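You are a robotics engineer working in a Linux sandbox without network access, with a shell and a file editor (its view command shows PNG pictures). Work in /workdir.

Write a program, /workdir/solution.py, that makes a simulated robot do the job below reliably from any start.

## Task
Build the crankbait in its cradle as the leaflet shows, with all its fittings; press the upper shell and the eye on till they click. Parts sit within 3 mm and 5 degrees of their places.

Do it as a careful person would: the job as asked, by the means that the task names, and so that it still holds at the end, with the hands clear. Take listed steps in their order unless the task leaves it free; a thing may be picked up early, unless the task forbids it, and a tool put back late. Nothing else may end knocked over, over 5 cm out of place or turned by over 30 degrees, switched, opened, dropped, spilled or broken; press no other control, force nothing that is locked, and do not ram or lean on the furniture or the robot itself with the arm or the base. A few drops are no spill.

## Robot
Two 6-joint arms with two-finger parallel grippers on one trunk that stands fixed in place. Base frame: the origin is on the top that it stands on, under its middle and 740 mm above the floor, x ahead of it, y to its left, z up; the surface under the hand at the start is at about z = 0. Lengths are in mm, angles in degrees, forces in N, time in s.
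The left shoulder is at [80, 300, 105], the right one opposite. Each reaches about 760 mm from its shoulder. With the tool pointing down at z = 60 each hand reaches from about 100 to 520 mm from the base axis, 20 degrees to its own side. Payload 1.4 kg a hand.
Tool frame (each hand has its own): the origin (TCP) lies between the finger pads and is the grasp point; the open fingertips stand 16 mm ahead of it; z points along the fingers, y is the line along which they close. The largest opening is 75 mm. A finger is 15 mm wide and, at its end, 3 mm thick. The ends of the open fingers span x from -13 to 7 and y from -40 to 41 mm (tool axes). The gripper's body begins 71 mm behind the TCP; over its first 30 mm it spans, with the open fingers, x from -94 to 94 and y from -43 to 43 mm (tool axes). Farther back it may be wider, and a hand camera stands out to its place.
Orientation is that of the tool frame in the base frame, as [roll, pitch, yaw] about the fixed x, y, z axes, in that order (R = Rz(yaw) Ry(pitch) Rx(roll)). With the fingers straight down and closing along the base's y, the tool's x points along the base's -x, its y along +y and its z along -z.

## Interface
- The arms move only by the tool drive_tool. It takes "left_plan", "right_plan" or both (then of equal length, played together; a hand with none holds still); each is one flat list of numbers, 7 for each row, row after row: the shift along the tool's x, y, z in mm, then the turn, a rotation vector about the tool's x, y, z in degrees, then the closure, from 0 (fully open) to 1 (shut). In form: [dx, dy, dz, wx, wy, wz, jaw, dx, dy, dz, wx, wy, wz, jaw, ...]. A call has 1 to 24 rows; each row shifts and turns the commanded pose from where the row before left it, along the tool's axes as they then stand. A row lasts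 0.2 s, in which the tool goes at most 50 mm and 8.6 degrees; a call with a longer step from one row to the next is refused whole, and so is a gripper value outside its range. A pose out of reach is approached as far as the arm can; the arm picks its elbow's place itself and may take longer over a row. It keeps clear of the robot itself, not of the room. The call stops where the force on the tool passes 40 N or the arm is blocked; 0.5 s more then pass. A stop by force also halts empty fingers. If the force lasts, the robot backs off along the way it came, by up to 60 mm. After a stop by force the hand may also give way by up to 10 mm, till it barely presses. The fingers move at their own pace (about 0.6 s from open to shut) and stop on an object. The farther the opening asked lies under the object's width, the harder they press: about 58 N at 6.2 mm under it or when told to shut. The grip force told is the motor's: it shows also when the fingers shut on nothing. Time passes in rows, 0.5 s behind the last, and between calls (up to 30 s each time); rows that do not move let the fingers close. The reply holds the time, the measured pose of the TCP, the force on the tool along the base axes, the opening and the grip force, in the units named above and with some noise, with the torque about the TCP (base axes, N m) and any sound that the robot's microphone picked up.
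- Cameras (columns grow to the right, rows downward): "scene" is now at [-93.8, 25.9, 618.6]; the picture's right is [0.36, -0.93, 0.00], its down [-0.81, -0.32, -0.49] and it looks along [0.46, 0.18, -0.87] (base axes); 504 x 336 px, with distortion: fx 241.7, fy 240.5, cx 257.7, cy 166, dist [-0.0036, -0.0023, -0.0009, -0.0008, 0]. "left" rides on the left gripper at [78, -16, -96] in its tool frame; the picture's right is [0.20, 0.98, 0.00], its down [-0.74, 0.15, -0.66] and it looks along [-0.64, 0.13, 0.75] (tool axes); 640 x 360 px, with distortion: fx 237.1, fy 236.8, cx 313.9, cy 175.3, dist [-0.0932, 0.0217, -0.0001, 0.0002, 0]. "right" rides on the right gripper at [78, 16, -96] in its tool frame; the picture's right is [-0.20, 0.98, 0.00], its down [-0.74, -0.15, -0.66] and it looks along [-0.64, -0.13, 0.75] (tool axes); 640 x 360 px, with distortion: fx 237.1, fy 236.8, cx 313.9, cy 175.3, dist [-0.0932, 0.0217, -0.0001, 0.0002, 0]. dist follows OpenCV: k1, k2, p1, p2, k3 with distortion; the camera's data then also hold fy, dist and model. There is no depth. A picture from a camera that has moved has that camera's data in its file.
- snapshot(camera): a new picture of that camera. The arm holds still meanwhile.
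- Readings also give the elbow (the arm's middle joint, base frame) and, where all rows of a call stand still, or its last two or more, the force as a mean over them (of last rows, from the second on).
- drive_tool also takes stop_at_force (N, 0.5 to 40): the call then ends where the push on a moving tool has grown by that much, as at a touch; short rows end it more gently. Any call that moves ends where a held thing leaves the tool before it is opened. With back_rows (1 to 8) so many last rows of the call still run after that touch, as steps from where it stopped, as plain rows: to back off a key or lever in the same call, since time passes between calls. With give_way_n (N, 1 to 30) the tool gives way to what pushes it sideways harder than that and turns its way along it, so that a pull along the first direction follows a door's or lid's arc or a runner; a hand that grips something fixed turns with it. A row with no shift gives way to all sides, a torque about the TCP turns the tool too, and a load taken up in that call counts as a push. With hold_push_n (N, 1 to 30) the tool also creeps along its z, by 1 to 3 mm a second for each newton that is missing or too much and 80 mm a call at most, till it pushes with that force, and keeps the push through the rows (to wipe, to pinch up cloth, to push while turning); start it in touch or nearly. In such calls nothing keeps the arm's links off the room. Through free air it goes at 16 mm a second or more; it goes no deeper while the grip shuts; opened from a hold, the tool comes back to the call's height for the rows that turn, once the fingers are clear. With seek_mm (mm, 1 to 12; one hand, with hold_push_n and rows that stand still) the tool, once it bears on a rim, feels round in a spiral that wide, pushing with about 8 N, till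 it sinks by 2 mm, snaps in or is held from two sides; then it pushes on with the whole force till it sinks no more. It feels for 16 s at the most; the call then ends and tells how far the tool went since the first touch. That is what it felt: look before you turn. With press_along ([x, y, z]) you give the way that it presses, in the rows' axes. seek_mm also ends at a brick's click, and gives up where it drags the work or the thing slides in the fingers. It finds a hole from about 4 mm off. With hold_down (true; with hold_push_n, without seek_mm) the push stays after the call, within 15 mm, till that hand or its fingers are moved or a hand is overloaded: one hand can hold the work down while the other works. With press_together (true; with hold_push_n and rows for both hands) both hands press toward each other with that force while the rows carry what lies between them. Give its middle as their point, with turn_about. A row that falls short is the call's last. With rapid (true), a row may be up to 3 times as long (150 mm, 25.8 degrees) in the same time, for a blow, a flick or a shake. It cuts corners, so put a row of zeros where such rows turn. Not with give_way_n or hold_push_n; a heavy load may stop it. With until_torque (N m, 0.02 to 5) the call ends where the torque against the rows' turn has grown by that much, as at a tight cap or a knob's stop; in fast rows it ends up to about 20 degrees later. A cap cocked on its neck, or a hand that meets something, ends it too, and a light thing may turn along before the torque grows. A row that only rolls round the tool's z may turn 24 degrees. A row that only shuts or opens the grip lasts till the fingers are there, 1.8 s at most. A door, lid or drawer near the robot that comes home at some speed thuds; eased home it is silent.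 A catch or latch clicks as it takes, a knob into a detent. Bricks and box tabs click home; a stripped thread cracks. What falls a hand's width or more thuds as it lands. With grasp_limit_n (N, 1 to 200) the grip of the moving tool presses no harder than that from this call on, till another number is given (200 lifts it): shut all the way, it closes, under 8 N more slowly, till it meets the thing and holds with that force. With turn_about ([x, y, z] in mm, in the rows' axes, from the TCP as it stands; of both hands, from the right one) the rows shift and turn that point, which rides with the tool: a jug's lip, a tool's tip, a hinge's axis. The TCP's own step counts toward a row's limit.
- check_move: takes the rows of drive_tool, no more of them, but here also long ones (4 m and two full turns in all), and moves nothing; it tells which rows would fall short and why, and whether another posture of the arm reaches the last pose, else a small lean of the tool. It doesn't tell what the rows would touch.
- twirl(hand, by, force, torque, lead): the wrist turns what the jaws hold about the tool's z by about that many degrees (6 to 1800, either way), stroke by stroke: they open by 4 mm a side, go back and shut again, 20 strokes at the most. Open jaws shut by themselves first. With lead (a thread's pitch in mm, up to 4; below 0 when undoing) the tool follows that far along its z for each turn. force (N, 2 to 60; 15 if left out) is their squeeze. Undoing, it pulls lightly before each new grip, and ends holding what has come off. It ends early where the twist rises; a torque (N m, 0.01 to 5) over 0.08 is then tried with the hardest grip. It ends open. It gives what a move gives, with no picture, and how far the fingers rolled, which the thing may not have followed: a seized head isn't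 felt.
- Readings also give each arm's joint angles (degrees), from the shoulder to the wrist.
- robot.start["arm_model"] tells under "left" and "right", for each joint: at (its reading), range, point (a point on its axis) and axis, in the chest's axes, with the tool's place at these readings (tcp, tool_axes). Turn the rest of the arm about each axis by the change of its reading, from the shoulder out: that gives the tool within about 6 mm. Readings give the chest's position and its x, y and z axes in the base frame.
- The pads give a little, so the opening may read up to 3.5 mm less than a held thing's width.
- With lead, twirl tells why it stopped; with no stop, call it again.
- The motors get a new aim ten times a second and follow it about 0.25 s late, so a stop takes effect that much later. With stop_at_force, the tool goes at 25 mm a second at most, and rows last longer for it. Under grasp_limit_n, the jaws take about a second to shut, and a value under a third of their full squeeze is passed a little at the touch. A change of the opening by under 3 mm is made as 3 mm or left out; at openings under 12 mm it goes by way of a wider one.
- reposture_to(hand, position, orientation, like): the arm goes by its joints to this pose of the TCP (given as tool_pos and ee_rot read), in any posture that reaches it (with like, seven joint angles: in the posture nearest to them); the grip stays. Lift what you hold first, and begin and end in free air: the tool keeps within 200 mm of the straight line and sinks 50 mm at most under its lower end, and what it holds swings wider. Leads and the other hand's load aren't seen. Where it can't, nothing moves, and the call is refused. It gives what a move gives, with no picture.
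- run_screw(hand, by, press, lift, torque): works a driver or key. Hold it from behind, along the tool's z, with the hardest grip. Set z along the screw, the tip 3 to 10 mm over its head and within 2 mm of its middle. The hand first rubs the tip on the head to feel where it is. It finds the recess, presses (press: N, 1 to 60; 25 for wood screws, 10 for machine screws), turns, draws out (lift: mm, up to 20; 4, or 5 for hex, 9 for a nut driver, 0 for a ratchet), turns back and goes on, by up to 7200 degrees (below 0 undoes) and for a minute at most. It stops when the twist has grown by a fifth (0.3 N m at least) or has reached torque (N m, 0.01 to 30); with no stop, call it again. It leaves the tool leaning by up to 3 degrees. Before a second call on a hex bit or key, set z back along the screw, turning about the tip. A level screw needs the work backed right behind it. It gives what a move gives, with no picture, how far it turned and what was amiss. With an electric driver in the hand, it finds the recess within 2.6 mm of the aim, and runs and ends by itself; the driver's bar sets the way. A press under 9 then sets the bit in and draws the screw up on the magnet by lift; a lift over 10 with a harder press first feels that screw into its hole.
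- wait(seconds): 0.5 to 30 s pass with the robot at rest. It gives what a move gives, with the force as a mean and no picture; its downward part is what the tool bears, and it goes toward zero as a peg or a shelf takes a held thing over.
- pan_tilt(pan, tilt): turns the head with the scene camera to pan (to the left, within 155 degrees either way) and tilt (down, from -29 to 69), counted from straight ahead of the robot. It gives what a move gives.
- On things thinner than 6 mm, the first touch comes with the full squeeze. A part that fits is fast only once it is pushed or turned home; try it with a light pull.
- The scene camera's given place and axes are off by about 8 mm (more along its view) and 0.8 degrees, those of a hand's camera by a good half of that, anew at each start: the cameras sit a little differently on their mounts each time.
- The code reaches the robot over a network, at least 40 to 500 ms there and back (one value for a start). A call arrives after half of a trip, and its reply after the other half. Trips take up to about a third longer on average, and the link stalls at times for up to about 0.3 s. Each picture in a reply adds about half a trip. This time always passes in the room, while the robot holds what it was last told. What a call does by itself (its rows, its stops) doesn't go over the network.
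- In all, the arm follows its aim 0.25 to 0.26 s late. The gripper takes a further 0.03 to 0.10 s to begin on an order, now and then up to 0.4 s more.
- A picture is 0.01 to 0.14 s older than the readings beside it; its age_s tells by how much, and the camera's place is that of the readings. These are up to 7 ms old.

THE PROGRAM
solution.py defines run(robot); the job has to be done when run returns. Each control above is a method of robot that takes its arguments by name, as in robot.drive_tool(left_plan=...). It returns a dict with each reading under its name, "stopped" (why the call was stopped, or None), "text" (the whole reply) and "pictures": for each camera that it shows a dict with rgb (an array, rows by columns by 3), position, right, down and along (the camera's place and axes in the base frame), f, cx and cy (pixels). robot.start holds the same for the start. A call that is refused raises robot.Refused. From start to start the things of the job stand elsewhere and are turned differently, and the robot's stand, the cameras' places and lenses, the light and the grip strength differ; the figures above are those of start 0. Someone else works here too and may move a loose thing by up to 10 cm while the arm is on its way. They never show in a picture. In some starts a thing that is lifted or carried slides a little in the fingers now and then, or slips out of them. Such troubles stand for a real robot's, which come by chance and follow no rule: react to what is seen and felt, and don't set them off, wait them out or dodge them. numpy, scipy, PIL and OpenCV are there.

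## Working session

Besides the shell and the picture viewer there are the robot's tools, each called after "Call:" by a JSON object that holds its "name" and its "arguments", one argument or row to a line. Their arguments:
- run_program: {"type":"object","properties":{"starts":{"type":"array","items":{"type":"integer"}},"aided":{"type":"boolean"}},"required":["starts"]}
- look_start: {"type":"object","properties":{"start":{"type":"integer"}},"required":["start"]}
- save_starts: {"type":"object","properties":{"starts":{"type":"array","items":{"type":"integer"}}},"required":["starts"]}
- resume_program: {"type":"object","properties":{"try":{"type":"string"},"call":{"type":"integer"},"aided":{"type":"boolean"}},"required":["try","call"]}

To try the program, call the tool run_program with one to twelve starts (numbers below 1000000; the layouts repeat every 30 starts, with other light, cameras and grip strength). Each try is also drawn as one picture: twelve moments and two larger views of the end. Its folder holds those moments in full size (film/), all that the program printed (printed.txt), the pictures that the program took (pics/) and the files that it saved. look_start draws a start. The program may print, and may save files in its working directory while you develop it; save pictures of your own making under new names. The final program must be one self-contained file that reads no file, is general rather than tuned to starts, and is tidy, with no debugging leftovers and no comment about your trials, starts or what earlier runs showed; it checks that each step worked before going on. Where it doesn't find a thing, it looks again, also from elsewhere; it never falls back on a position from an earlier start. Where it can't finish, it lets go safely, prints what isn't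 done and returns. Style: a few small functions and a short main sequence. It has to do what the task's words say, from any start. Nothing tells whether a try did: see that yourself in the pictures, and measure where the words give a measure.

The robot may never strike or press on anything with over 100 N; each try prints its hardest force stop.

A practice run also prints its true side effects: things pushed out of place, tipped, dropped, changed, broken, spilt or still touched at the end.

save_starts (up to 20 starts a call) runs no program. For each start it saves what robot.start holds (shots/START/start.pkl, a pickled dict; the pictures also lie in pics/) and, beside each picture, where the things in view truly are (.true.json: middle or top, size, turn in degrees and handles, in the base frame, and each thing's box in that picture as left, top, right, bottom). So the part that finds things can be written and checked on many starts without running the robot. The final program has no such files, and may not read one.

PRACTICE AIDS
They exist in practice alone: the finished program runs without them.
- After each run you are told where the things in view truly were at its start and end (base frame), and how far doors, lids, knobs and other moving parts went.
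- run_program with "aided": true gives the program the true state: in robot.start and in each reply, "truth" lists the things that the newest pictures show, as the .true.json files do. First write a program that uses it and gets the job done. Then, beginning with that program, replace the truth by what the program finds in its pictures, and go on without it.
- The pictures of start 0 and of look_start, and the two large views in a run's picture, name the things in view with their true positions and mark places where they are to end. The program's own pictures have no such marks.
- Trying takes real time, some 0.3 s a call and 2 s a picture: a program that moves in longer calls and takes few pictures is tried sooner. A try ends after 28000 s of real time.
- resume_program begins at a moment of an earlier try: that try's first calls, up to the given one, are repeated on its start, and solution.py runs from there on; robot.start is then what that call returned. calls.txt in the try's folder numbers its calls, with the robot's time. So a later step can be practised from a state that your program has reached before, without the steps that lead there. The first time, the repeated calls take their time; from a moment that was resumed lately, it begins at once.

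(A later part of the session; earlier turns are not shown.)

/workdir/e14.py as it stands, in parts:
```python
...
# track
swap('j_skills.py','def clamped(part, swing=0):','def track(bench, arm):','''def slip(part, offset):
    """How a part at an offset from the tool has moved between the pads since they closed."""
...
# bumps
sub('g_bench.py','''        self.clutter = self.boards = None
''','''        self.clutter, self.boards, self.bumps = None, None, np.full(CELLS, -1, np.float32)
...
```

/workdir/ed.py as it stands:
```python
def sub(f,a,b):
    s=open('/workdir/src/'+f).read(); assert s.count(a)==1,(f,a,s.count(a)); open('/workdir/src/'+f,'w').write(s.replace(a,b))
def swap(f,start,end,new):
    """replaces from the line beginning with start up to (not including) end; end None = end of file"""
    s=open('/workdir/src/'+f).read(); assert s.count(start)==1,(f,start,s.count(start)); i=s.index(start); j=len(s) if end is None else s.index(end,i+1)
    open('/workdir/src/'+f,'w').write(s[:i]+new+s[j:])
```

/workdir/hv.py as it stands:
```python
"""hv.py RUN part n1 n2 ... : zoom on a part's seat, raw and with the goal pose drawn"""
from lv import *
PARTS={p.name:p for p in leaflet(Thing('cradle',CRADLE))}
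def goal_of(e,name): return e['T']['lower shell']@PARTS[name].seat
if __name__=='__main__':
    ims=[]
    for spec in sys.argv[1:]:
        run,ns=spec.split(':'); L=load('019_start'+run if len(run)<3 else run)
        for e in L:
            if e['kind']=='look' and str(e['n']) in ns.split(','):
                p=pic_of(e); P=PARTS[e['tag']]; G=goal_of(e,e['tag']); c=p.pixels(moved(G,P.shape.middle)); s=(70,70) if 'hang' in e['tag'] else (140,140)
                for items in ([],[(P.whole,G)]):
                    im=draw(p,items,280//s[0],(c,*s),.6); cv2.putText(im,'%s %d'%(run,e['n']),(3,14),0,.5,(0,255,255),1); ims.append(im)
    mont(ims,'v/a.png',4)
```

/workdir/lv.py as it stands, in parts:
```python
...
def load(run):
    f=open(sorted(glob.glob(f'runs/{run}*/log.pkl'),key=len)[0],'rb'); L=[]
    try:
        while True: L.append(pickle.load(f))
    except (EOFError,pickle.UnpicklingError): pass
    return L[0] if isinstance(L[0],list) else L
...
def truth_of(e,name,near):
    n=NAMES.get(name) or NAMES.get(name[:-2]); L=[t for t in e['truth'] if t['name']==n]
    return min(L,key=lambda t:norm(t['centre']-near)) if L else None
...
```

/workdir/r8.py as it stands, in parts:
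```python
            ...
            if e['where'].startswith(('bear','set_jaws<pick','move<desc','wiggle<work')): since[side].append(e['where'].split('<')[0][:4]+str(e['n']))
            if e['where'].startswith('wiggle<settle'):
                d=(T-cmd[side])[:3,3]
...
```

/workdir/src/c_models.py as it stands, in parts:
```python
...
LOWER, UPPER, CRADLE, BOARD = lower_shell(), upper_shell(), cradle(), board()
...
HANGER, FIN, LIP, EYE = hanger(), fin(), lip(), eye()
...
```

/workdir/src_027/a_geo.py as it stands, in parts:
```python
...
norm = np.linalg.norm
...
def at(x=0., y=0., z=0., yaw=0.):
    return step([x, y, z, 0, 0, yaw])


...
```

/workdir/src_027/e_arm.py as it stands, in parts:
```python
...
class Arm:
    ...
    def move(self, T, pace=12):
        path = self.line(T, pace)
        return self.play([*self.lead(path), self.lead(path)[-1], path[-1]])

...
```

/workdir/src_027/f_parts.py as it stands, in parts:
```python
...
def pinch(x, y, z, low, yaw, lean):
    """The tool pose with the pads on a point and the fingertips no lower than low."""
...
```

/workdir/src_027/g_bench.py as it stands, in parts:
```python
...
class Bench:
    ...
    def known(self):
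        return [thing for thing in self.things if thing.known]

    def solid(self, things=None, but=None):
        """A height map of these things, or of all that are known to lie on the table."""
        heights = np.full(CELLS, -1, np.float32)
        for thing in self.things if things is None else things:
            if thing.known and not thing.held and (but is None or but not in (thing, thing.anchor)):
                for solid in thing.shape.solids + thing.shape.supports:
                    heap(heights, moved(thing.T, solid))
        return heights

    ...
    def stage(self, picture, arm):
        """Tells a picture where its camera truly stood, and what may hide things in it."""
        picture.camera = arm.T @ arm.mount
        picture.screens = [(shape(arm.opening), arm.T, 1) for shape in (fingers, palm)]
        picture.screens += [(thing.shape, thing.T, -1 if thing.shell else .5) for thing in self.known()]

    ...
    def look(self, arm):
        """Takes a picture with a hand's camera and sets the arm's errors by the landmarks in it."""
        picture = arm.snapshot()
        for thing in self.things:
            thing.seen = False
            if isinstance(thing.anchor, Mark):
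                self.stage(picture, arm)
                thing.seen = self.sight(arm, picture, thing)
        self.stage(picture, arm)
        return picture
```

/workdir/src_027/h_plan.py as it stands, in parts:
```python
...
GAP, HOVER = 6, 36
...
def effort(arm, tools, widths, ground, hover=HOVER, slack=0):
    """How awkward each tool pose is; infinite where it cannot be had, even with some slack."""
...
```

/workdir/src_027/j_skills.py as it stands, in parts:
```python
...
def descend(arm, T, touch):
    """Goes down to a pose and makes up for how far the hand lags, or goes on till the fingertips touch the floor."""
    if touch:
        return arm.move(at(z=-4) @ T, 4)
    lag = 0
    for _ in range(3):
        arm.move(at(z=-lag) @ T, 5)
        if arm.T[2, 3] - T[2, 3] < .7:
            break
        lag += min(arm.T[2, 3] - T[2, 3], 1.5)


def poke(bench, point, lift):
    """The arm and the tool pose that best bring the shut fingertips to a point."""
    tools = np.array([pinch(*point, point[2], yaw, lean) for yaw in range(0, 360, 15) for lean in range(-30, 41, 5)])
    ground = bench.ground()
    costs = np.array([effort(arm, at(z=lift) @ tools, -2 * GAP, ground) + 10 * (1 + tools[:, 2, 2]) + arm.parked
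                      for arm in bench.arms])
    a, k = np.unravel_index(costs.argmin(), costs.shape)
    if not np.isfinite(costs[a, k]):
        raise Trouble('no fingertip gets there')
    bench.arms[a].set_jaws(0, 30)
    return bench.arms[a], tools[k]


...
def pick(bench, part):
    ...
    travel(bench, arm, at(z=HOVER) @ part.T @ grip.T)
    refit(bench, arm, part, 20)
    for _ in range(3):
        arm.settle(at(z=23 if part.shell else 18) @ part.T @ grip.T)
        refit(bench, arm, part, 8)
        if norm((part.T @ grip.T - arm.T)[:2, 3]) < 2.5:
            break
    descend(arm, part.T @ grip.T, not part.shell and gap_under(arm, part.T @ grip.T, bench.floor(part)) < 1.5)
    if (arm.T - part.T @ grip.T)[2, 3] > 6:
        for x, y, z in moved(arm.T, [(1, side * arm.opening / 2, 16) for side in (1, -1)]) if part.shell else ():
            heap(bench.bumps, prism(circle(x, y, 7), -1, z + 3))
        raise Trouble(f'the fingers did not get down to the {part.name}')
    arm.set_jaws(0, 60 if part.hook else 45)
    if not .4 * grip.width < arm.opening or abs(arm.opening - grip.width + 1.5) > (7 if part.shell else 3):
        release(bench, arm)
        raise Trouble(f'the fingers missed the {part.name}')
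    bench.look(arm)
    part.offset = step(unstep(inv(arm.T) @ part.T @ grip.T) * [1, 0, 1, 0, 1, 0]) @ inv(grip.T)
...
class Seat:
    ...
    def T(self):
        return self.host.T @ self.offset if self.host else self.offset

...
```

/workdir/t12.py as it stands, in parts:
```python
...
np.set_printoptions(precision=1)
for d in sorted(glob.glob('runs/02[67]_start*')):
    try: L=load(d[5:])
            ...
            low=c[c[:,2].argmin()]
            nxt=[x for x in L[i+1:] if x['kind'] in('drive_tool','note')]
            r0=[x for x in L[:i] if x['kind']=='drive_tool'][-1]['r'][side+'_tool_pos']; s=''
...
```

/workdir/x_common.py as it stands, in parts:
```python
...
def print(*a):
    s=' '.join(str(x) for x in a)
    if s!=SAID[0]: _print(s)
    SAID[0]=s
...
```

View /workdir/v/a.png

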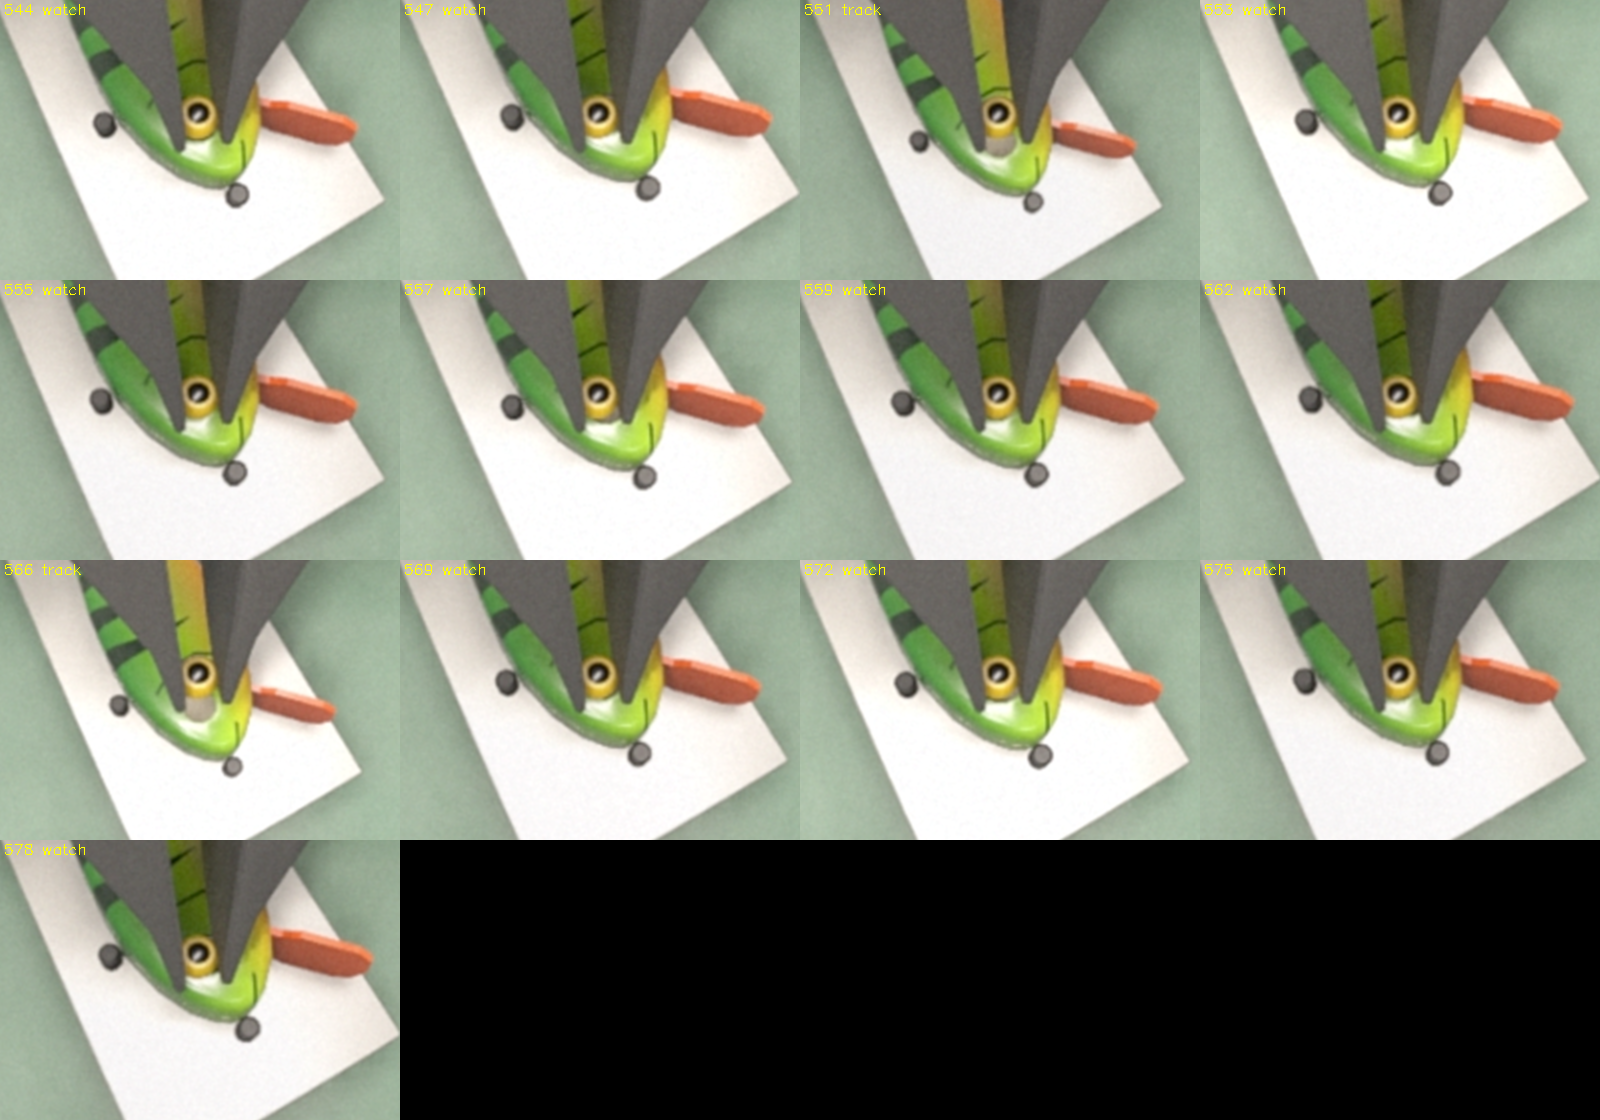

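```bash
cd /workdir && cat > t17.py <<'E'
from lv import *
np.set_printoptions(precision=2)
for d in sorted(glob.glob('runs/02[67]_start*')):
    try: L=load(d[5:])
    except Exception: continue
    for side in('left','right'):
        M=[];n=0
        for i,e in enumerate(L):
            if e['kind']=='look' and e['side']==side and ('line_up' in e['where'] or e['where'].startswith('refit')):
                prev=[x for x in L[max(0,i-6):i] if x['kind']=='drive_tool']
                if prev and 'wiggle' in prev[-1]['where']: M.append(e['q']-e['aim'])
        nw=sum(e['kind']=='drive_tool' and 'wiggle<settle' in e['where'] and side+'_plan' in e['kw'] for e in L)
        if len(M)>8: print(d[7:].replace('_start',' '),side[0],len(M),'wig/look %.1f'%(nw/len(M)),np.sqrt(np.mean(np.square(M),0)))
E
python t17.py | head -60
```

```text
6 34 l 29 wig/look 1.1 [0.1  0.13 0.17 0.15 0.08 0.13]
6 34 r 16 wig/look 1.5 [0.06 0.16 0.18 0.16 0.1  0.1 ]
6 38 l 47 wig/look 1.2 [0.08 0.17 0.29 0.24 0.11 0.13]
6 39 r 34 wig/look 1.1 [0.09 0.11 0.2  0.15 0.07 0.11]
6 44 l 30 wig/look 1.2 [0.09 0.12 0.13 0.14 0.11 0.13]
6 45 l 23 wig/look 1.2 [0.08 0.15 0.18 0.12 0.08 0.08]
6 46 l 30 wig/look 1.1 [0.06 0.14 0.19 0.2  0.08 0.12]
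6 46 r 17 wig/look 1.6 [0.08 0.18 0.2  0.13 0.05 0.09]
6 48 l 31 wig/look 1.2 [0.1  0.18 0.19 0.17 0.09 0.12]
6 48 r 14 wig/look 1.3 [0.07 0.22 0.26 0.23 0.08 0.1 ]
6 52 l 46 wig/look 1.1 [0.08 0.11 0.17 0.11 0.07 0.1 ]
6 66 r 50 wig/look 1.2 [0.12 0.15 0.19 0.14 0.15 0.14]
6 73 l 48 wig/look 1.3 [0.09 0.14 0.14 0.34 0.09 0.12]
6 73 r 18 wig/look 1.4 [0.06 0.15 0.18 0.18 0.13 0.09]
6 77 r 41 wig/look 1.1 [0.08 0.13 0.16 0.14 0.08 0.09]
6 79 l 27 wig/look 1.3 [0.1  0.16 0.2  0.17 0.11 0.12]
6 79 r 20 wig/look 1.5 [0.08 0.12 0.2  0.2  0.12 0.1 ]
7 102 l 51 wig/look 1.2 [0.08 0.12 0.15 0.13 0.1  0.11]
7 102 r 21 wig/look 1.3 [0.06 0.13 0.15 0.18 0.08 0.09]
7 105 l 35 wig/look 1.4 [0.1  0.15 0.18 0.17 0.08 0.11]
7 105 r 9 wig/look 2.0 [0.07 0.13 0.2  0.16 0.07 0.28]
7 106 l 34 wig/look 1.3 [0.07 0.16 0.28 0.21 0.08 0.11]
7 106 r 13 wig/look 1.5 [0.06 0.2  0.36 0.25 0.09 0.12]
7 111 l 47 wig/look 1.1 [0.08 0.15 0.19 0.18 0.11 0.11]
7 111 r 9 wig/look 1.7 [0.1  0.2  0.3  0.26 0.2  0.2 ]
7 113 l 20 wig/look 1.2 [0.08 0.13 0.22 0.21 0.08 0.1 ]
7 113 r 22 wig/look 1.5 [0.08 0.17 0.25 0.27 0.08 0.15]
7 115 l 27 wig/look 1.1 [0.07 0.13 0.18 0.16 0.09 0.11]
7 115 r 17 wig/look 1.3 [0.05 0.16 0.32 0.36 0.09 0.08]
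7 117 l 24 wig/look 1.1 [0.11 0.14 0.17 0.14 0.1  0.12]
7 117 r 29 wig/look 1.3 [0.07 0.11 0.22 0.14 0.1  0.14]
7 118 l 15 wig/look 1.1 [0.05 0.16 0.18 0.15 0.09 0.1 ]
7 118 r 31 wig/look 1.2 [0.06 0.12 0.15 0.2  0.1  0.11]
7 119 l 38 wig/look 1.2 [0.1  0.15 0.16 0.16 0.09 0.14]
7 119 r 11 wig/look 1.3 [0.06 0.11 0.19 0.14 0.14 0.09]
7 95 l 31 wig/look 1.1 [0.08 0.08 0.14 0.13 0.09 0.1 ]
7 97 l 27 wig/look 1.3 [0.11 0.14 0.16 0.16 0.09 0.12]
7 97 r 19 wig/look 1.4 [0.08 0.14 0.21 0.2  0.07 0.1 ]
7 98 l 51 wig/look 1.2 [0.11 0.11 0.19 0.18 0.14 0.12]
7 98 r 9 wig/look 1.3 [0.06 0.07 0.15 0.12 0.08 0.06]
```

```bash
cd /workdir && python - <<'E'
from ed import *
swap('j_skills.py',"    lag = 0\n    for _ in range(3):","\n\ndef poke","""    lag = 0
    for leeway in (.7, .7, 2, 2, 2):
        arm.move(at(z=-lag) @ T, 5)
        miss = arm.T[2, 3] - T[2, 3]
        if miss < leeway or lag > 6:
            break
        lag += min(miss, 1 + miss / 3)
""")
sub('j_skills.py',"""    \"\"\"The arm and the tool pose that best bring the shut fingertips to a point.\"\"\"
    tools = np.array([pinch(*point, point[2], yaw, lean) for yaw in range(0, 360, 15) for lean in range(-30, 41, 5)])
    ground = bench.ground()
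    costs = np.array([effort(arm, at(z=lift) @ tools, -2 * GAP, ground) + 10 * (1 + tools[:, 2, 2]) + arm.parked
                      for arm in bench.arms])
""","""    \"\"\"The arm and the tool pose that best bring the shut fingertips to a point, as squarely as can be.\"\"\"
    ways = np.array(list(itertools.product(range(0, 360, 15), range(-30, 41, 5))))
    tools, ground = np.array([pinch(*point, point[2], yaw, lean) for yaw, lean in ways]), bench.ground()
    costs = np.array([effort(arm, at(z=lift) @ tools, -2 * GAP, ground) + (ways[:, 1] + 3) ** 2 / 20 + arm.parked
                      for arm in bench.arms])
""")
sub('j_skills.py',"[2, 3] > 6:\n","[2, 3] > (4 if part.shape is EYE else 6):\n")
E
for r in 102 98; do echo == $r; cat runs/027_start$r/printed.txt | head -40; done; python lv.py 027_start102 0 900 q | head -60
```

```text
== 102
#69 lower shell; #109 weight 1; #144 weight 2; #187 rattle 1; work- #239 rattle 2; #276 hanger 1; #301 hanger 2; #328 lip; hook- hook- hook- aside #381 lower shell; #387 lip; #419 fin; #444 upper shell; aside seat- seat- work- work- work- aside #575 lower shell; #579 weight 1; #583 weight 2; #587 rattle 1; #591 rattle 2; #595 hanger 1; #599 hanger 2; #605 lip; seat- #639 fin; #643 upper shell;   #689  heard: snap
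#690 eye; pres- pres-   #752  heard: snap
#754 cpu 347 rss ['311']
== 98
#69 lower shell; #101 weight 1; work- work- #170 weight 2; #206 rattle 1; work- work- work- work- aside #279 lower shell; #283 rattle 1; #318 rattle 2; work- #374 hanger 1; #398 hanger 2; #426 lip; #457 fin; aside #504 upper shell;   #549  heard: snap
#550 eye;   #586  heard: snap
#588 cpu 222 rss ['317']
  >> work_in True [ 0.4 -0.   0.2] q [  62.  -15.  145.   41.  106. -115.]
  >> seated True
  >> work_in True [0.5 0.5 1.8] q [ 30.  17. 108.  69.  81.  32.]
  >> seated True
  >> work_in True [ 0.2 -0.   1.8] q [ 77.  35.  86.  39. 141.  68.]
  >> seated True
  >> work_in False [-2.3  0.  10.3] q [26. 24. 97. 73. 82. 29.]
  >> work_in True [-0.2 -0.   1.8] q [25. 25. 98. 71. 82. 29.]
  >> seated True
  >> work_in True [-0.1  0.4  4.6] q [ 45.  46.  66.  62.  61. 105.]
  >> seated True
  >> hook_in True [ 0.8  0.6 -0.3] q [ 55.  29.  95.  73.  99. -27.]
  >> seated True
  >> hook_in True [ 0.6  0.8 -0. ] q [ 49.  32.  90.  73. 100. -36.]
  >> seated True
  >> hook_in False [-9.3 10.9 10.5] q [67. 38. 68. 63. 93. 20.]
  >> hook_in False [-9.4 10.6 11. ] q [67. 39. 67. 64. 93. 20.]
  >> hook_in False [-8.2  5.1 11.5] q [67. 38. 68. 63. 92. 21.]
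  >> set_down 
  >> seated True
  >> hook_in True [-1.2  0.9 -0.2] q [ 33.  -2. 128.  55.  79.  83.]
  >> seated True
  >> hook_in True [-0.1  0.6  0.5] q [ 27.  15. 108.  40. 100.  31.]
  >> seated True
  >> set_down 
  >> work_in True [-0.9 -0.8  1.4] q [ 31.  15. 109.  64.  84.  36.]
  >> seated False
  >> seated False
  >> work_in False [-2.9 -0.2  9.8] q [ 31.  14. 108.  66.  82.  37.]
  >> work_in False [-3.8  0.6  9.7] q [ 31.  14. 108.  66.  82.  36.]
  >> work_in False [-3.5  0.4  9.8] q [ 31.  14. 109.  66.  82.  37.]
  >> set_down 
  >> seated True
  >> seated True
  >> seated True
  >> seated True
  >> seated True
  >> seated True
  >> seated True
  >> seated False
  >> hook_in True [-0.9  3.1  0.3] q [ 67.   3. 123.  58.  99. -65.]
  >> seated True
  >> seated True
  >> work_in True [-0.8 -0.   1.3] q [ 31.  15. 109.  64.  84.  35.]
  >> seated True
  >> press True (0, 0)
  >> work_in True [-1.  -0.4  3.6] q [  78.   37.   73.   67.   98. -104.]
  >> seated True
  >> press False (0, 0)
  >> press False (0, 0)
  >> press True (0, 0)
```

```bash
cd /workdir && python iv.py 027_start102 335 372 | cut -c1-200 | head -30; python iv.py 027_start102 484 612 | cut -c1-200 | head -60; python lv.py 027_start102 488 512 vw >/dev/null
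```

```text
339 pick<advance<advance r F0 cbl  belief [ 169.1 -114.5    2. ] rot [ 0.  0. 50.] | true [ 169. -115.    2.] y50 t1
341 track<pick<advance r F1 cbl s0.77 belief [ 170.5 -113.2   40.9] rot [ 0.  0. 51.] | true [ 171. -114.   41.] y50 t1
343 track<hover<insert r F-2 cbl s0.86 belief [ 2.4  2.8 41.3] rot [-1.  1. -0.] | true [ 2.  2. 43.] y0 t3
345 track<watch<line_up r F1 cbl s0.85 belief [-1.7 -2.  13.3] rot [-11.  -4.  -0.] | true [-0. -3. 14.] y1 t12
347 track<watch<hook_in r F5 cbl s0.83 belief [14.2 -1.   9.5] rot [ 2.  2. -0.] | true [14. -1. 11.] y0 t2
351 track<hover<insert r F0 cbl s0.83 belief [ 8.3 -0.1 45.4] rot [ 0.  2. -0.] | true [ 9. -0. 46.] y0 t0
353 track<watch<line_up r F-0 cbl s0.83 belief [-1.7 -1.5 15.8] rot [-11.  -4.   0.] | true [-1. -3. 17.] y1 t13
355 track<watch<line_up r F-0 cbl s0.90 belief [-0.7 -2.2 15.1] rot [-11.  -4.  -1.] | true [ 1. -3. 16.] y1 t13
357 track<watch<hook_in r F8 cbl s0.81 belief [14.6 -0.2 10. ] rot [1. 2. 0.] | true [15. -1. 11.] y1 t1
361 track<hover<insert r F1 cbl s0.89 belief [ 7.4  0.5 44.2] rot [0. 1. 0.] | true [ 8. -0. 45.] y1 t0
363 track<watch<line_up r F-2 cbl s0.88 belief [-2.  -1.6 15.2] rot [-11.  -4.   0.] | true [-2. -2. 17.] y1 t12
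365 track<watch<line_up r F1 cbl s0.84 belief [ 0.2 -1.3 15.4] rot [-11.  -4.  -0.] | true [ 1. -2. 17.] y1 t12
367 track<watch<line_up r F0 cbl s0.88 belief [-1.5 -3.8 15. ] rot [-11.  -4.  -0.] | true [-2. -5. 16.] y1 t12
369 track<watch<line_up r F-1 cbl s0.81 belief [-1.3 -2.2 17.1] rot [-11.  -4.   0.] | true [-2. -4. 19.] y1 t13
371 track<watch<hook_in r F6 cbl s0.80 belief [ 9.4  2.1 10.5] rot [1. 2. 0.] | true [ 9.  1. 12.] y1 t1
485 track<hover<insert l F-0 cb s0.84 belief [ 2.2 -5.8 40.8] rot [-1. -1.  0.] | true [ 2. -7. 42.] y2 t2
487 track<watch<line_up l F-1 cb s0.85 belief [ 0.1  1.9 13.4] rot [ 0. -0.  0.] | true [-1.  2. 14.] y2 t1
489 track<watch<line_up l F-0 cb s0.85 belief [ 1.3  0.6 13.7] rot [ 0. -0.  0.] | true [ 0.  1. 14.] y2 t1
491 track<watch<line_up l F-1 cb s0.86 belief [ 0.9 -0.7 14.4] rot [-0. -0.  0.] | true [ 0. -1. 15.] y2 t1
493 track<watch<line_up l F-0 cb s0.86 belief [-0.1  0.3 14.2] rot [ 0. -0. -0.] | true [-1. -0. 15.] y2 t1
496 track<watch<work_in l F0 cb s0.87 belief [ 0.5 -0.5  5.2] rot [-0. -0. -0.] | true [ 0. -0.  6.] y2 t1
498 track<watch<work_in l F2 cb s0.90 belief [-0.8 -0.7  1.3] rot [-0.  0. -0.] | true [-2. -1.  2.] y2 t1
503 view<seated<g l F0 cb  belief [0. 0. 0.] rot [0. 0. 0.] | true [-1. -0.  1.] y2 t0
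505 view<seated<g l F0 cbl s0.48 belief [ 0. -0.  0.] rot [0. 0. 0.] | true [-1. -0.  1.] y2 t0
507 view<seated<g l F-1 cb s0.45 belief [ 0. -0.  0.] rot [0. 0. 0.] | true [-1. -0.  1.] y2 t0
509 view<examine<find l F-0 cbl s0.92 belief [ 1.1 -2.5  0. ] rot [0. 0. 0.] | true [-1. -0.  1.] y2 t0
511 view<examine<find l F-0 cb s0.92 belief [1.8 2.8 0.1] rot [-2. -1. -1.] | true [-1. -0.  1.] y2 t0
513 view<seated<g l F-1 cb  belief [0. 0. 0.] rot [0. 0. 0.] | true [-1. -0.  1.] y2 t0
515 view<seated<g l F0 cb s0.76 belief [-0.  0.  0.] rot [0. 0. 0.] | true [-1. -0.  1.] y2 t0
517 view<seated<g l F-1 cb s0.76 belief [-0. -0.  0.] rot [0. 0. 0.] | true [-1. -0.  1.] y2 t0
520 refit<pick<advance l F0 cb s0.92 belief [ 3.6  3.2 -0.5] rot [-0.  0. -1.] | true [-1. -0.  1.] y2 t0
522 refit<pick<advance l F0 cb s0.91 belief [2.2 3.  0.9] rot [-1.  0. -1.] | true [-1. -0.  1.] y2 t0
525 pick<advance<advance l F0 cb  belief [2.2 2.9 0.9] rot [-1.  1. -1.] | true [-1. -0.  1.] y2 t0
527 track<pick<advance l F-1 cb s0.86 belief [ 2.5  3.  36.6] rot [-1.  1. -1.] | true [-1. -1. 37.] y2 t0
529 track<hover<insert l F1 cb s0.87 belief [ 0.4 -0.2 36.7] rot [-0.  1. -0.] | true [-3. -4. 37.] y2 t0
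531 track<watch<line_up l F-0 cb s0.87 belief [-0.2 -0.6 14.6] rot [-0.  0.  0.] | true [-4. -4. 15.] y2 t1
533 track<watch<line_up l F-1 cb s0.87 belief [ 0.7  0.5 13.4] rot [ 0. -0. -0.] | true [-3. -3. 14.] y2 t1
535 track<watch<line_up l F-1 cb s0.86 belief [ 1.  -0.5 14.3] rot [-0. -0. -0.] | true [-2. -4. 15.] y2 t1
537 track<watch<line_up l F-0 cb s0.86 belief [ 0.9 -0.5 14.1] rot [-0. -0. -0.] | true [-2. -4. 15.] y2 t1
540 track<watch<work_in l F1 cb s0.88 belief [-2.6 -0.   9.2] rot [-0.  1.  0.] | true [-6. -4. 10.] y3 t1
544 track<hover<insert l F0 cb s0.86 belief [ 0.1 -2.2 39.5] rot [-1. -0.  0.] | true [-3. -6. 39.] y3 t0
546 track<watch<line_up l F-1 cb s0.84 belief [ 2.2  0.1 13.7] rot [ 0. -0.  0.] | true [-1. -3. 14.] y2 t1
548 track<watch<line_up l F-1 cb s0.87 belief [ 0.7 -0.3 14. ] rot [ 0. -0.  0.] | true [-3. -4. 14.] y3 t1
551 track<watch<work_in l F1 cb s0.88 belief [-2.7  0.8  9.1] rot [-0.  1.  0.] | true [-6. -3. 10.] y3 t1
555 track<hover<insert l F1 cb s0.86 belief [ 1.1 -1.7 42.2] rot [-1. -1.  0.] | true [-2. -5. 42.] y3 t1
557 track<watch<line_up l F-1 cb s0.87 belief [-0.5 -0.7 14.1] rot [-0. -0. -0.] | true [-4. -4. 14.] y2 t1
559 track<watch<line_up l F-2 cb s0.86 belief [ 0.4  0.6 14.5] rot [-0. -0. -0.] | true [-3. -3. 15.] y2 t1
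561 track<watch<line_up l F-0 cb s0.87 belief [ 0.2 -0.2 14. ] rot [-0. -0.  0.] | true [-3. -4. 14.] y3 t1
564 track<watch<work_in l F1 cb s0.88 belief [-3.1  0.5  9.2] rot [-0.  1. -0.] | true [-7. -3. 10.] y2 t1
568 track<set_down<g l F-0 cb s0.89 belief [ -99.5 -158.5   -3.1] rot [ -0.  -0. -63.] | true [ -99. -159.   -3.] y-62 t1
571 track<set_down<g l F-1 cb s0.86 belief [ -96.6 -161.4  -18.5] rot [  0.  -0. -64.] | true [ -96. -163.  -17.] y-63 t1
577 view<seated<g l F1 cb  belief [  0.   0. -24.] rot [0. 0. 0.] | true [ -1.  -0. -24.] y1 t0
579 view<seated<g l F-1 cb s0.88 belief [  0.   0. -24.] rot [0. 0. 0.] | true [ -1.  -0. -24.] y1 t0
581 view<seated<g l F2 cbl  belief [-0.  0.  0.] rot [0. 0. 0.] | true [-0. -2. -0.] y6 t0
583 view<seated<g l F2 cbl  belief [-0. -0.  0.] rot [0. 0. 0.] | true [-0. -2. -0.] y6 t0
585 view<seated<g l F-0 cbl  belief [-0.  0.  0.] rot [0. 0. 0.] | true [ 0. -1. -0.] y-54 t0
587 view<seated<g l F-2 cbl  belief [0. 0. 0.] rot [0. 0. 0.] | true [ 0. -1. -0.] y-54 t0
589 view<seated<g l F-0 cbl  belief [ 0. -0.  0.] rot [0. 0. 0.] | true [ 0. -0. -0.] y-104 t0
591 view<seated<g l F-2 cbl  belief [0. 0. 0.] rot [0. 0. 0.] | true [ 0. -0. -0.] y-104 t0
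593 view<seated<g l F-2 cbl  belief [0. 0. 0.] rot [0. 0. 0.] | true [-1.  1. -0.] y32 t0
595 view<seated<g l F1 cbl  belief [0. 0. 0.] rot [0. 0. 0.] | true [-1.  1. -0.] y32 t0
597 view<seated<g l F1 cbl  belief [ 0. -0.  0.] rot [0. 0. 0.] | true [ 1. -0. -0.] y2 t0
599 view<seated<g l F-1 cb s0.76 belief [0. 0. 0.] rot [0. 0. 0.] | true [ 1. -0. -0.] y2 t0
601 view<seated<g l F-0 cbl  belief [ 0. -0.  0.] rot [0. 0. 0.] | true [-0.  1. -0.] y1 t0
603 view<seated<g l F-2 cbl s0.77 belief [0. 0. 0.] rot [0. 0. 0.] | true [-0.  1. -0.] y1 t0
605 view<seated<g l F-1 cb s0.76 belief [-0.  0.  0.] rot [0. 0. 0.] | true [-0.  1. -0.] y1 t0
607 view<seated<g l F0 cbl  belief [-0. -0.  0.] rot [0. 0. 0.] | true [-4. -5.  0.] y1 t7
609 view<seated<g l F1 cbl s0.67 belief [ 0. -0.  0.] rot [0. 0. 0.] | true [-4. -5.  0.] y1 t7
611 view<seated<g l F0 cb s0.51 belief [-0. -0.  0.] rot [0. 0. 0.] | true [-4. -5.  0.] y1 t7
```

View /workdir/v/a.png

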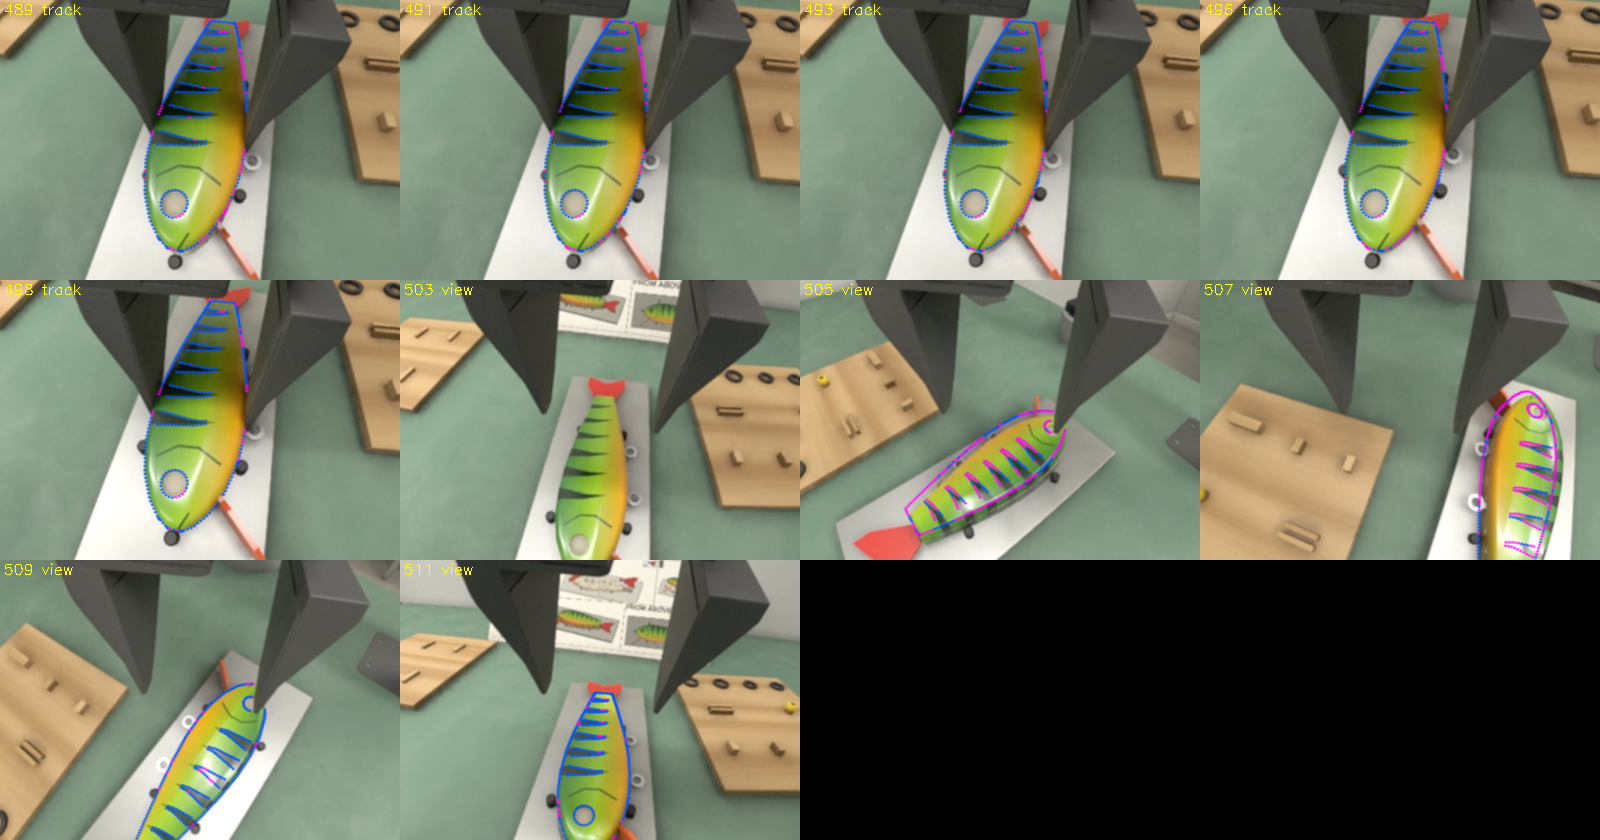

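```bash
cd /workdir && python - <<'E'
from ed import *
sub('g_bench.py',"""            if isinstance(thing.anchor, Mark):
                self.stage(picture, arm)
""","""            covered = any(other.shell and other.host is thing and thing.shell and norm(other.middle - thing.middle) < 40
                          for other in self.known() if thing.known)
            if isinstance(thing.anchor, Mark) and not covered:
                self.stage(picture, arm)
""")
sub('g_bench.py',"""            covered = any(other.shell and other.host is thing and thing.shell and norm(other.middle - thing.middle) < 40
                          for other in self.known() if thing.known)
            if isinstance(thing.anchor, Mark) and not covered:
""","""            if isinstance(thing.anchor, Mark) and not self.covered(thing):
""")
sub('g_bench.py',"""    def solid(self, things=None""","""    def covered(self, thing):
        \"\"\"Whether a thing is the lower shell, with the upper one on it or just over it.\"\"\"
        return thing.shape is LOWER and any(other.shape is UPPER and norm(other.middle - thing.middle) < 40
                                            for other in self.known())

    def solid(self, things=None""")
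E
python iv.py 027_start98 108 150 | cut -c1-200 | head -30; python iv.py 027_start98 212 312 | cut -c1-200 | head -60
```

```text
112 refit<pick<advance l F-2 b  belief [ 35.4 438.2 -13.5] rot [ 0.  0. -1.] | true [ 32. 436. -14.] y9 t0
115 refit<pick<advance l F-0 b  belief [ 36.9 438.2 -13.5] rot [ 0.  0. -2.] | true [ 32. 436. -14.] y9 t0
118 pick<advance<advance l F2   belief [ 36.4 438.4 -13.5] rot [ 0.  0. -2.] | true [ 32. 437. -14.] y9 t0
120 track<pick<advance l F-0 b s0.96 belief [ 37.  437.9  13.1] rot [-0. -0. -2.] | true [ 31. 436.  12.] y10 t1
123 track<hover<insert l F0 cl s0.96 belief [ 0.8 -2.6 39.4] rot [ -1.  -0. -91.] | true [ 1. -3. 38.] y-79 t2
126 watch<line_up<work_in l F-0 cl  belief [ 1.5 -1.2 13.1] rot [  0.  -0. -90.] | true [ 2. -0. 12.] y-84 t7
128 watch<line_up<work_in l F0 cl  belief [ 1.5 -1.4 13.6] rot [  0.  -0. -90.] | true [ 2. -0. 12.] y-84 t7
130 watch<line_up<work_in l F-1 cl  belief [ 1.   0.5 14.2] rot [  0.  -0. -90.] | true [ 1.  2. 12.] y-84 t7
132 watch<line_up<work_in l F-0 cl  belief [ 1.2  0.7 15.2] rot [  0.  -0. -90.] | true [ 1.  2. 14.] y-84 t7
135 watch<work_in<g l F1 cl  belief [-0.3  0.9 11.6] rot [  1.   1. -89.] | true [-1.  3. 10.] y-84 t8
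139 track<hover<insert l F1 cl s0.90 belief [-2.3 -1.5 43.2] rot [ -0.   0. -89.] | true [-3.  1. 42.] y-84 t8
141 watch<line_up<work_in l F-1 cl  belief [ 1.5 -0.2 13.3] rot [  0.  -0. -90.] | true [ 2.  2. 12.] y-79 t6
143 watch<line_up<work_in l F-1 cl  belief [-0.2 -0.9 14.3] rot [ -0.  -0. -90.] | true [ 0.  1. 14.] y-79 t6
146 watch<work_in<g l F1 cl  belief [-0.1  2.  11.1] rot [  1.   1. -90.] | true [ 0.  4. 10.] y-79 t7
150 track<hover<insert l F0 cl s0.95 belief [-0.7  0.1 41.7] rot [ -0.   1. -90.] | true [ 0.  3. 42.] y-79 t6
213 refit<pick<advance l F-2 b s0.85 belief [-136.4  295.4  -13.5] rot [  0.  -0. 147.] | true [-139.  295.  -14.] y-1 t0
216 refit<pick<advance l F-2 b s0.82 belief [-136.   294.6  -13.5] rot [  0.  -0. 147.] | true [-139.  295.  -14.] y-1 t0
219 pick<advance<advance l F0 b  belief [-135.9  294.4  -13.5] rot [  0.  -0. 147.] | true [-138.  296.  -14.] y0 t0
221 track<pick<advance l F-1 b s0.94 belief [-136.2  296.9   29. ] rot [  1.  -0. 147.] | true [-140.  297.   30.] y0 t1
223 track<hover<insert l F2 cl s0.88 belief [ 0.2  4.5 40.3] rot [   2.    0. -166.] | true [ 0.  5. 40.] y47 t1
225 watch<line_up<work_in l F-1 cl  belief [ 0.4 -0.3 15.9] rot [  -0.   -0. -165.] | true [ 1. -0. 16.] y48 t0
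228 watch<work_in<g l F-1 cl  belief [-0.3  0.2  7. ] rot [  -0.   -0. -165.] | true [0. 1. 8.] y48 t0
230 watch<work_in<g l F2 cl  belief [-0.4  0.2  6.9] rot [  -1.    0. -165.] | true [0. 1. 8.] y48 t1
234 track<hover<insert l F1 cl s0.94 belief [-1.7  0.8 42.4] rot [  -1.    0. -165.] | true [-2.  2. 42.] y48 t1
236 watch<line_up<work_in l F0 cl  belief [-1.8  0.8 16.3] rot [  -0.    0. -165.] | true [-2.  2. 16.] y48 t1
238 watch<line_up<work_in l F0 cl  belief [-1.2  0.4 15.6] rot [   0.   -0. -165.] | true [-1.  1. 16.] y48 t0
241 watch<work_in<g l F2 cl  belief [-0.5 -0.2  6.9] rot [  -1.    0. -165.] | true [-1. -0.  8.] y48 t1
243 watch<work_in<g l F5 cl  belief [-0.5 -0.2  6.8] rot [  -1.    0. -165.] | true [-1. -0.  6.] y48 t1
247 track<hover<insert l F1 cl s0.95 belief [-2.5 -1.2 40.5] rot [  -1.    0. -164.] | true [-3. -1. 40.] y48 t1
249 watch<line_up<work_in l F-0 cl  belief [-1.3 -1.5 13.4] rot [   0.    0. -165.] | true [-2. -2. 14.] y48 t0
251 watch<line_up<work_in l F-2 cl  belief [-1.5 -1.9 14.6] rot [  -0.    0. -165.] | true [-2. -2. 14.] y47 t0
253 watch<line_up<work_in l F-0 cl  belief [-1.5 -2.8 14.1] rot [   0.   -0. -165.] | true [-2. -3. 14.] y48 t0
255 watch<line_up<work_in l F-1 cl  belief [-1.2 -2.  13.7] rot [  -0.   -0. -165.] | true [-2. -2. 14.] y48 t0
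258 watch<work_in<g l F1 cl  belief [-4.1 -0.4 10.2] rot [  -1.    0. -165.] | true [-5. -1. 10.] y47 t1
262 track<hover<insert l F0 cl s0.97 belief [ 2.6 -1.5 36.8] rot [   0.   -0. -165.] | true [ 2. -2. 36.] y47 t0
264 watch<line_up<work_in l F0 cl  belief [ 2.   1.2 14.2] rot [  -0.   -0. -165.] | true [ 1.  1. 14.] y48 t0
267 watch<work_in<g l F0 cl  belief [0.4 0.5 7.2] rot [  -0.   -0. -166.] | true [0. 1. 8.] y47 t0
269 watch<work_in<g l F4 cl  belief [-0.1  0.5  7. ] rot [  -1.   -0. -165.] | true [-1.  1.  8.] y48 t1
273 track<set_down<g l F-1 cb s0.95 belief [123.  249.3   4.6] rot [-13.  -1. 178.] | true [122. 252.   4.] y32 t8
275 track<set_down<g l F0 cb s0.89 belief [123.4 249.1 -10.9] rot [-12.   0. 178.] | true [123. 252. -12.] y32 t8
281 view<seated<g l F-0 cb  belief [  0.   0. -24.] rot [0. 0. 0.] | true [ -1.   0. -24.] y0 t0
283 view<seated<g l F-2 c s0.97 belief [ -0.   0. -24.] rot [0. 0. 0.] | true [ -1.   0. -24.] y0 t0
285 view<examine<find l F1 b s0.98 belief [123.6 250.  -12.6] rot [-13.   0. 178.] | true [125. 253. -14.] y32 t0
287 view<examine<find l F1 cb s0.99 belief [125.2 250.3 -10.3] rot [   1.   -1. -180.] | true [125. 253. -14.] y32 t0
290 refit<pick<advance l F1 cb s1.00 belief [125.5 250.5 -13.5] rot [   0.    0. -147.] | true [125. 253. -14.] y32 t0
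292 refit<pick<advance l F0 cb s1.00 belief [124.8 250.1 -13.5] rot [  -0.    0. -148.] | true [125. 253. -14.] y32 t0
294 refit<pick<advance l F0 cb s0.97 belief [125.  250.3 -13.5] rot [  -0.    0. -148.] | true [125. 253. -14.] y32 t0
298 pick<advance<advance l F0 cb  belief [124.9 250.3 -13.5] rot [  -0.    0. -149.] | true [125. 254. -14.] y32 t0
300 track<pick<advance l F-0 cb s1.00 belief [123.6 252.2  23.1] rot [  -0.    1. -149.] | true [123. 255.  24.] y32 t0
302 track<hover<insert l F-1 cl s0.89 belief [-3.6  3.  33.8] rot [  -1.    0. -180.] | true [-4.  4. 34.] y1 t1
304 watch<line_up<work_in l F-1 cl  belief [ 1.  -1.4 16. ] rot [  -0.    0. -180.] | true [ 1. -1. 16.] y1 t0
306 watch<line_up<work_in l F0 cl  belief [-0.4  0.1 14.9] rot [  1.  -0. 180.] | true [-1.  1. 16.] y1 t0
309 watch<work_in<g l F-1 cl  belief [-0.3 -0.1  5.5] rot [  -0.   -0. -180.] | true [ 0. -0.  6.] y1 t0
311 watch<work_in<g l F-1 cl  belief [-0.4 -0.3  1.9] rot [  0.  -0. 180.] | true [ 0. -1.  2.] y1 t0
```

```bash
cd /workdir && cat > t18.py <<'E'
from lv import *
np.set_printoptions(precision=1)
R=[]
for d in sorted(glob.glob('runs/02[4-7]_start*')):
    try: L=load(d[5:])
    except Exception: continue
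    for i,e in enumerate(L):
        if e['kind']=='note' and e['text'].startswith('work_in') and e['tag'][:6] in('weight','rattle'):
            lk=[x for x in L[max(0,i-8):i] if x['kind']=='look'][-1]; z=float(e['text'].split('[')[1].split(']')[0].split()[2])
            t=truth_of(lk,e['tag'],lk['T'][e['tag']][:3,3])
            nx=[x['text'] for x in L[i+1:i+40] if x['kind']=='note'][:1]
            if t: R.append((d[7:].replace('_start',' '),e['n'],e['tag'],'True' in e['text'],z,t['centre'][2]-23.5,t['tilt'],lk['push'],nx[0][:12] if nx else ''))
print(len(R))
for r in sorted(R,key=lambda r:r[4]):
    if 5.2<r[4]<9.2 or (r[3] and r[8]!='seated True'): print(*r)
E
python t18.py | head -60
```

```text
201
5 47 226 weight 2 True 2.2 -0.5 0 1.1 seated False
5 47 369 weight 2 True 4.0 10.5 1 2.5 seated False
7 98 243 rattle 1 False 6.8 6.5 1 5.4 work_in Fals
7 98 230 rattle 1 False 6.9 7.5 1 2.0 work_in Fals
7 98 269 rattle 1 False 7.0 7.5 1 3.7 set_down 
```

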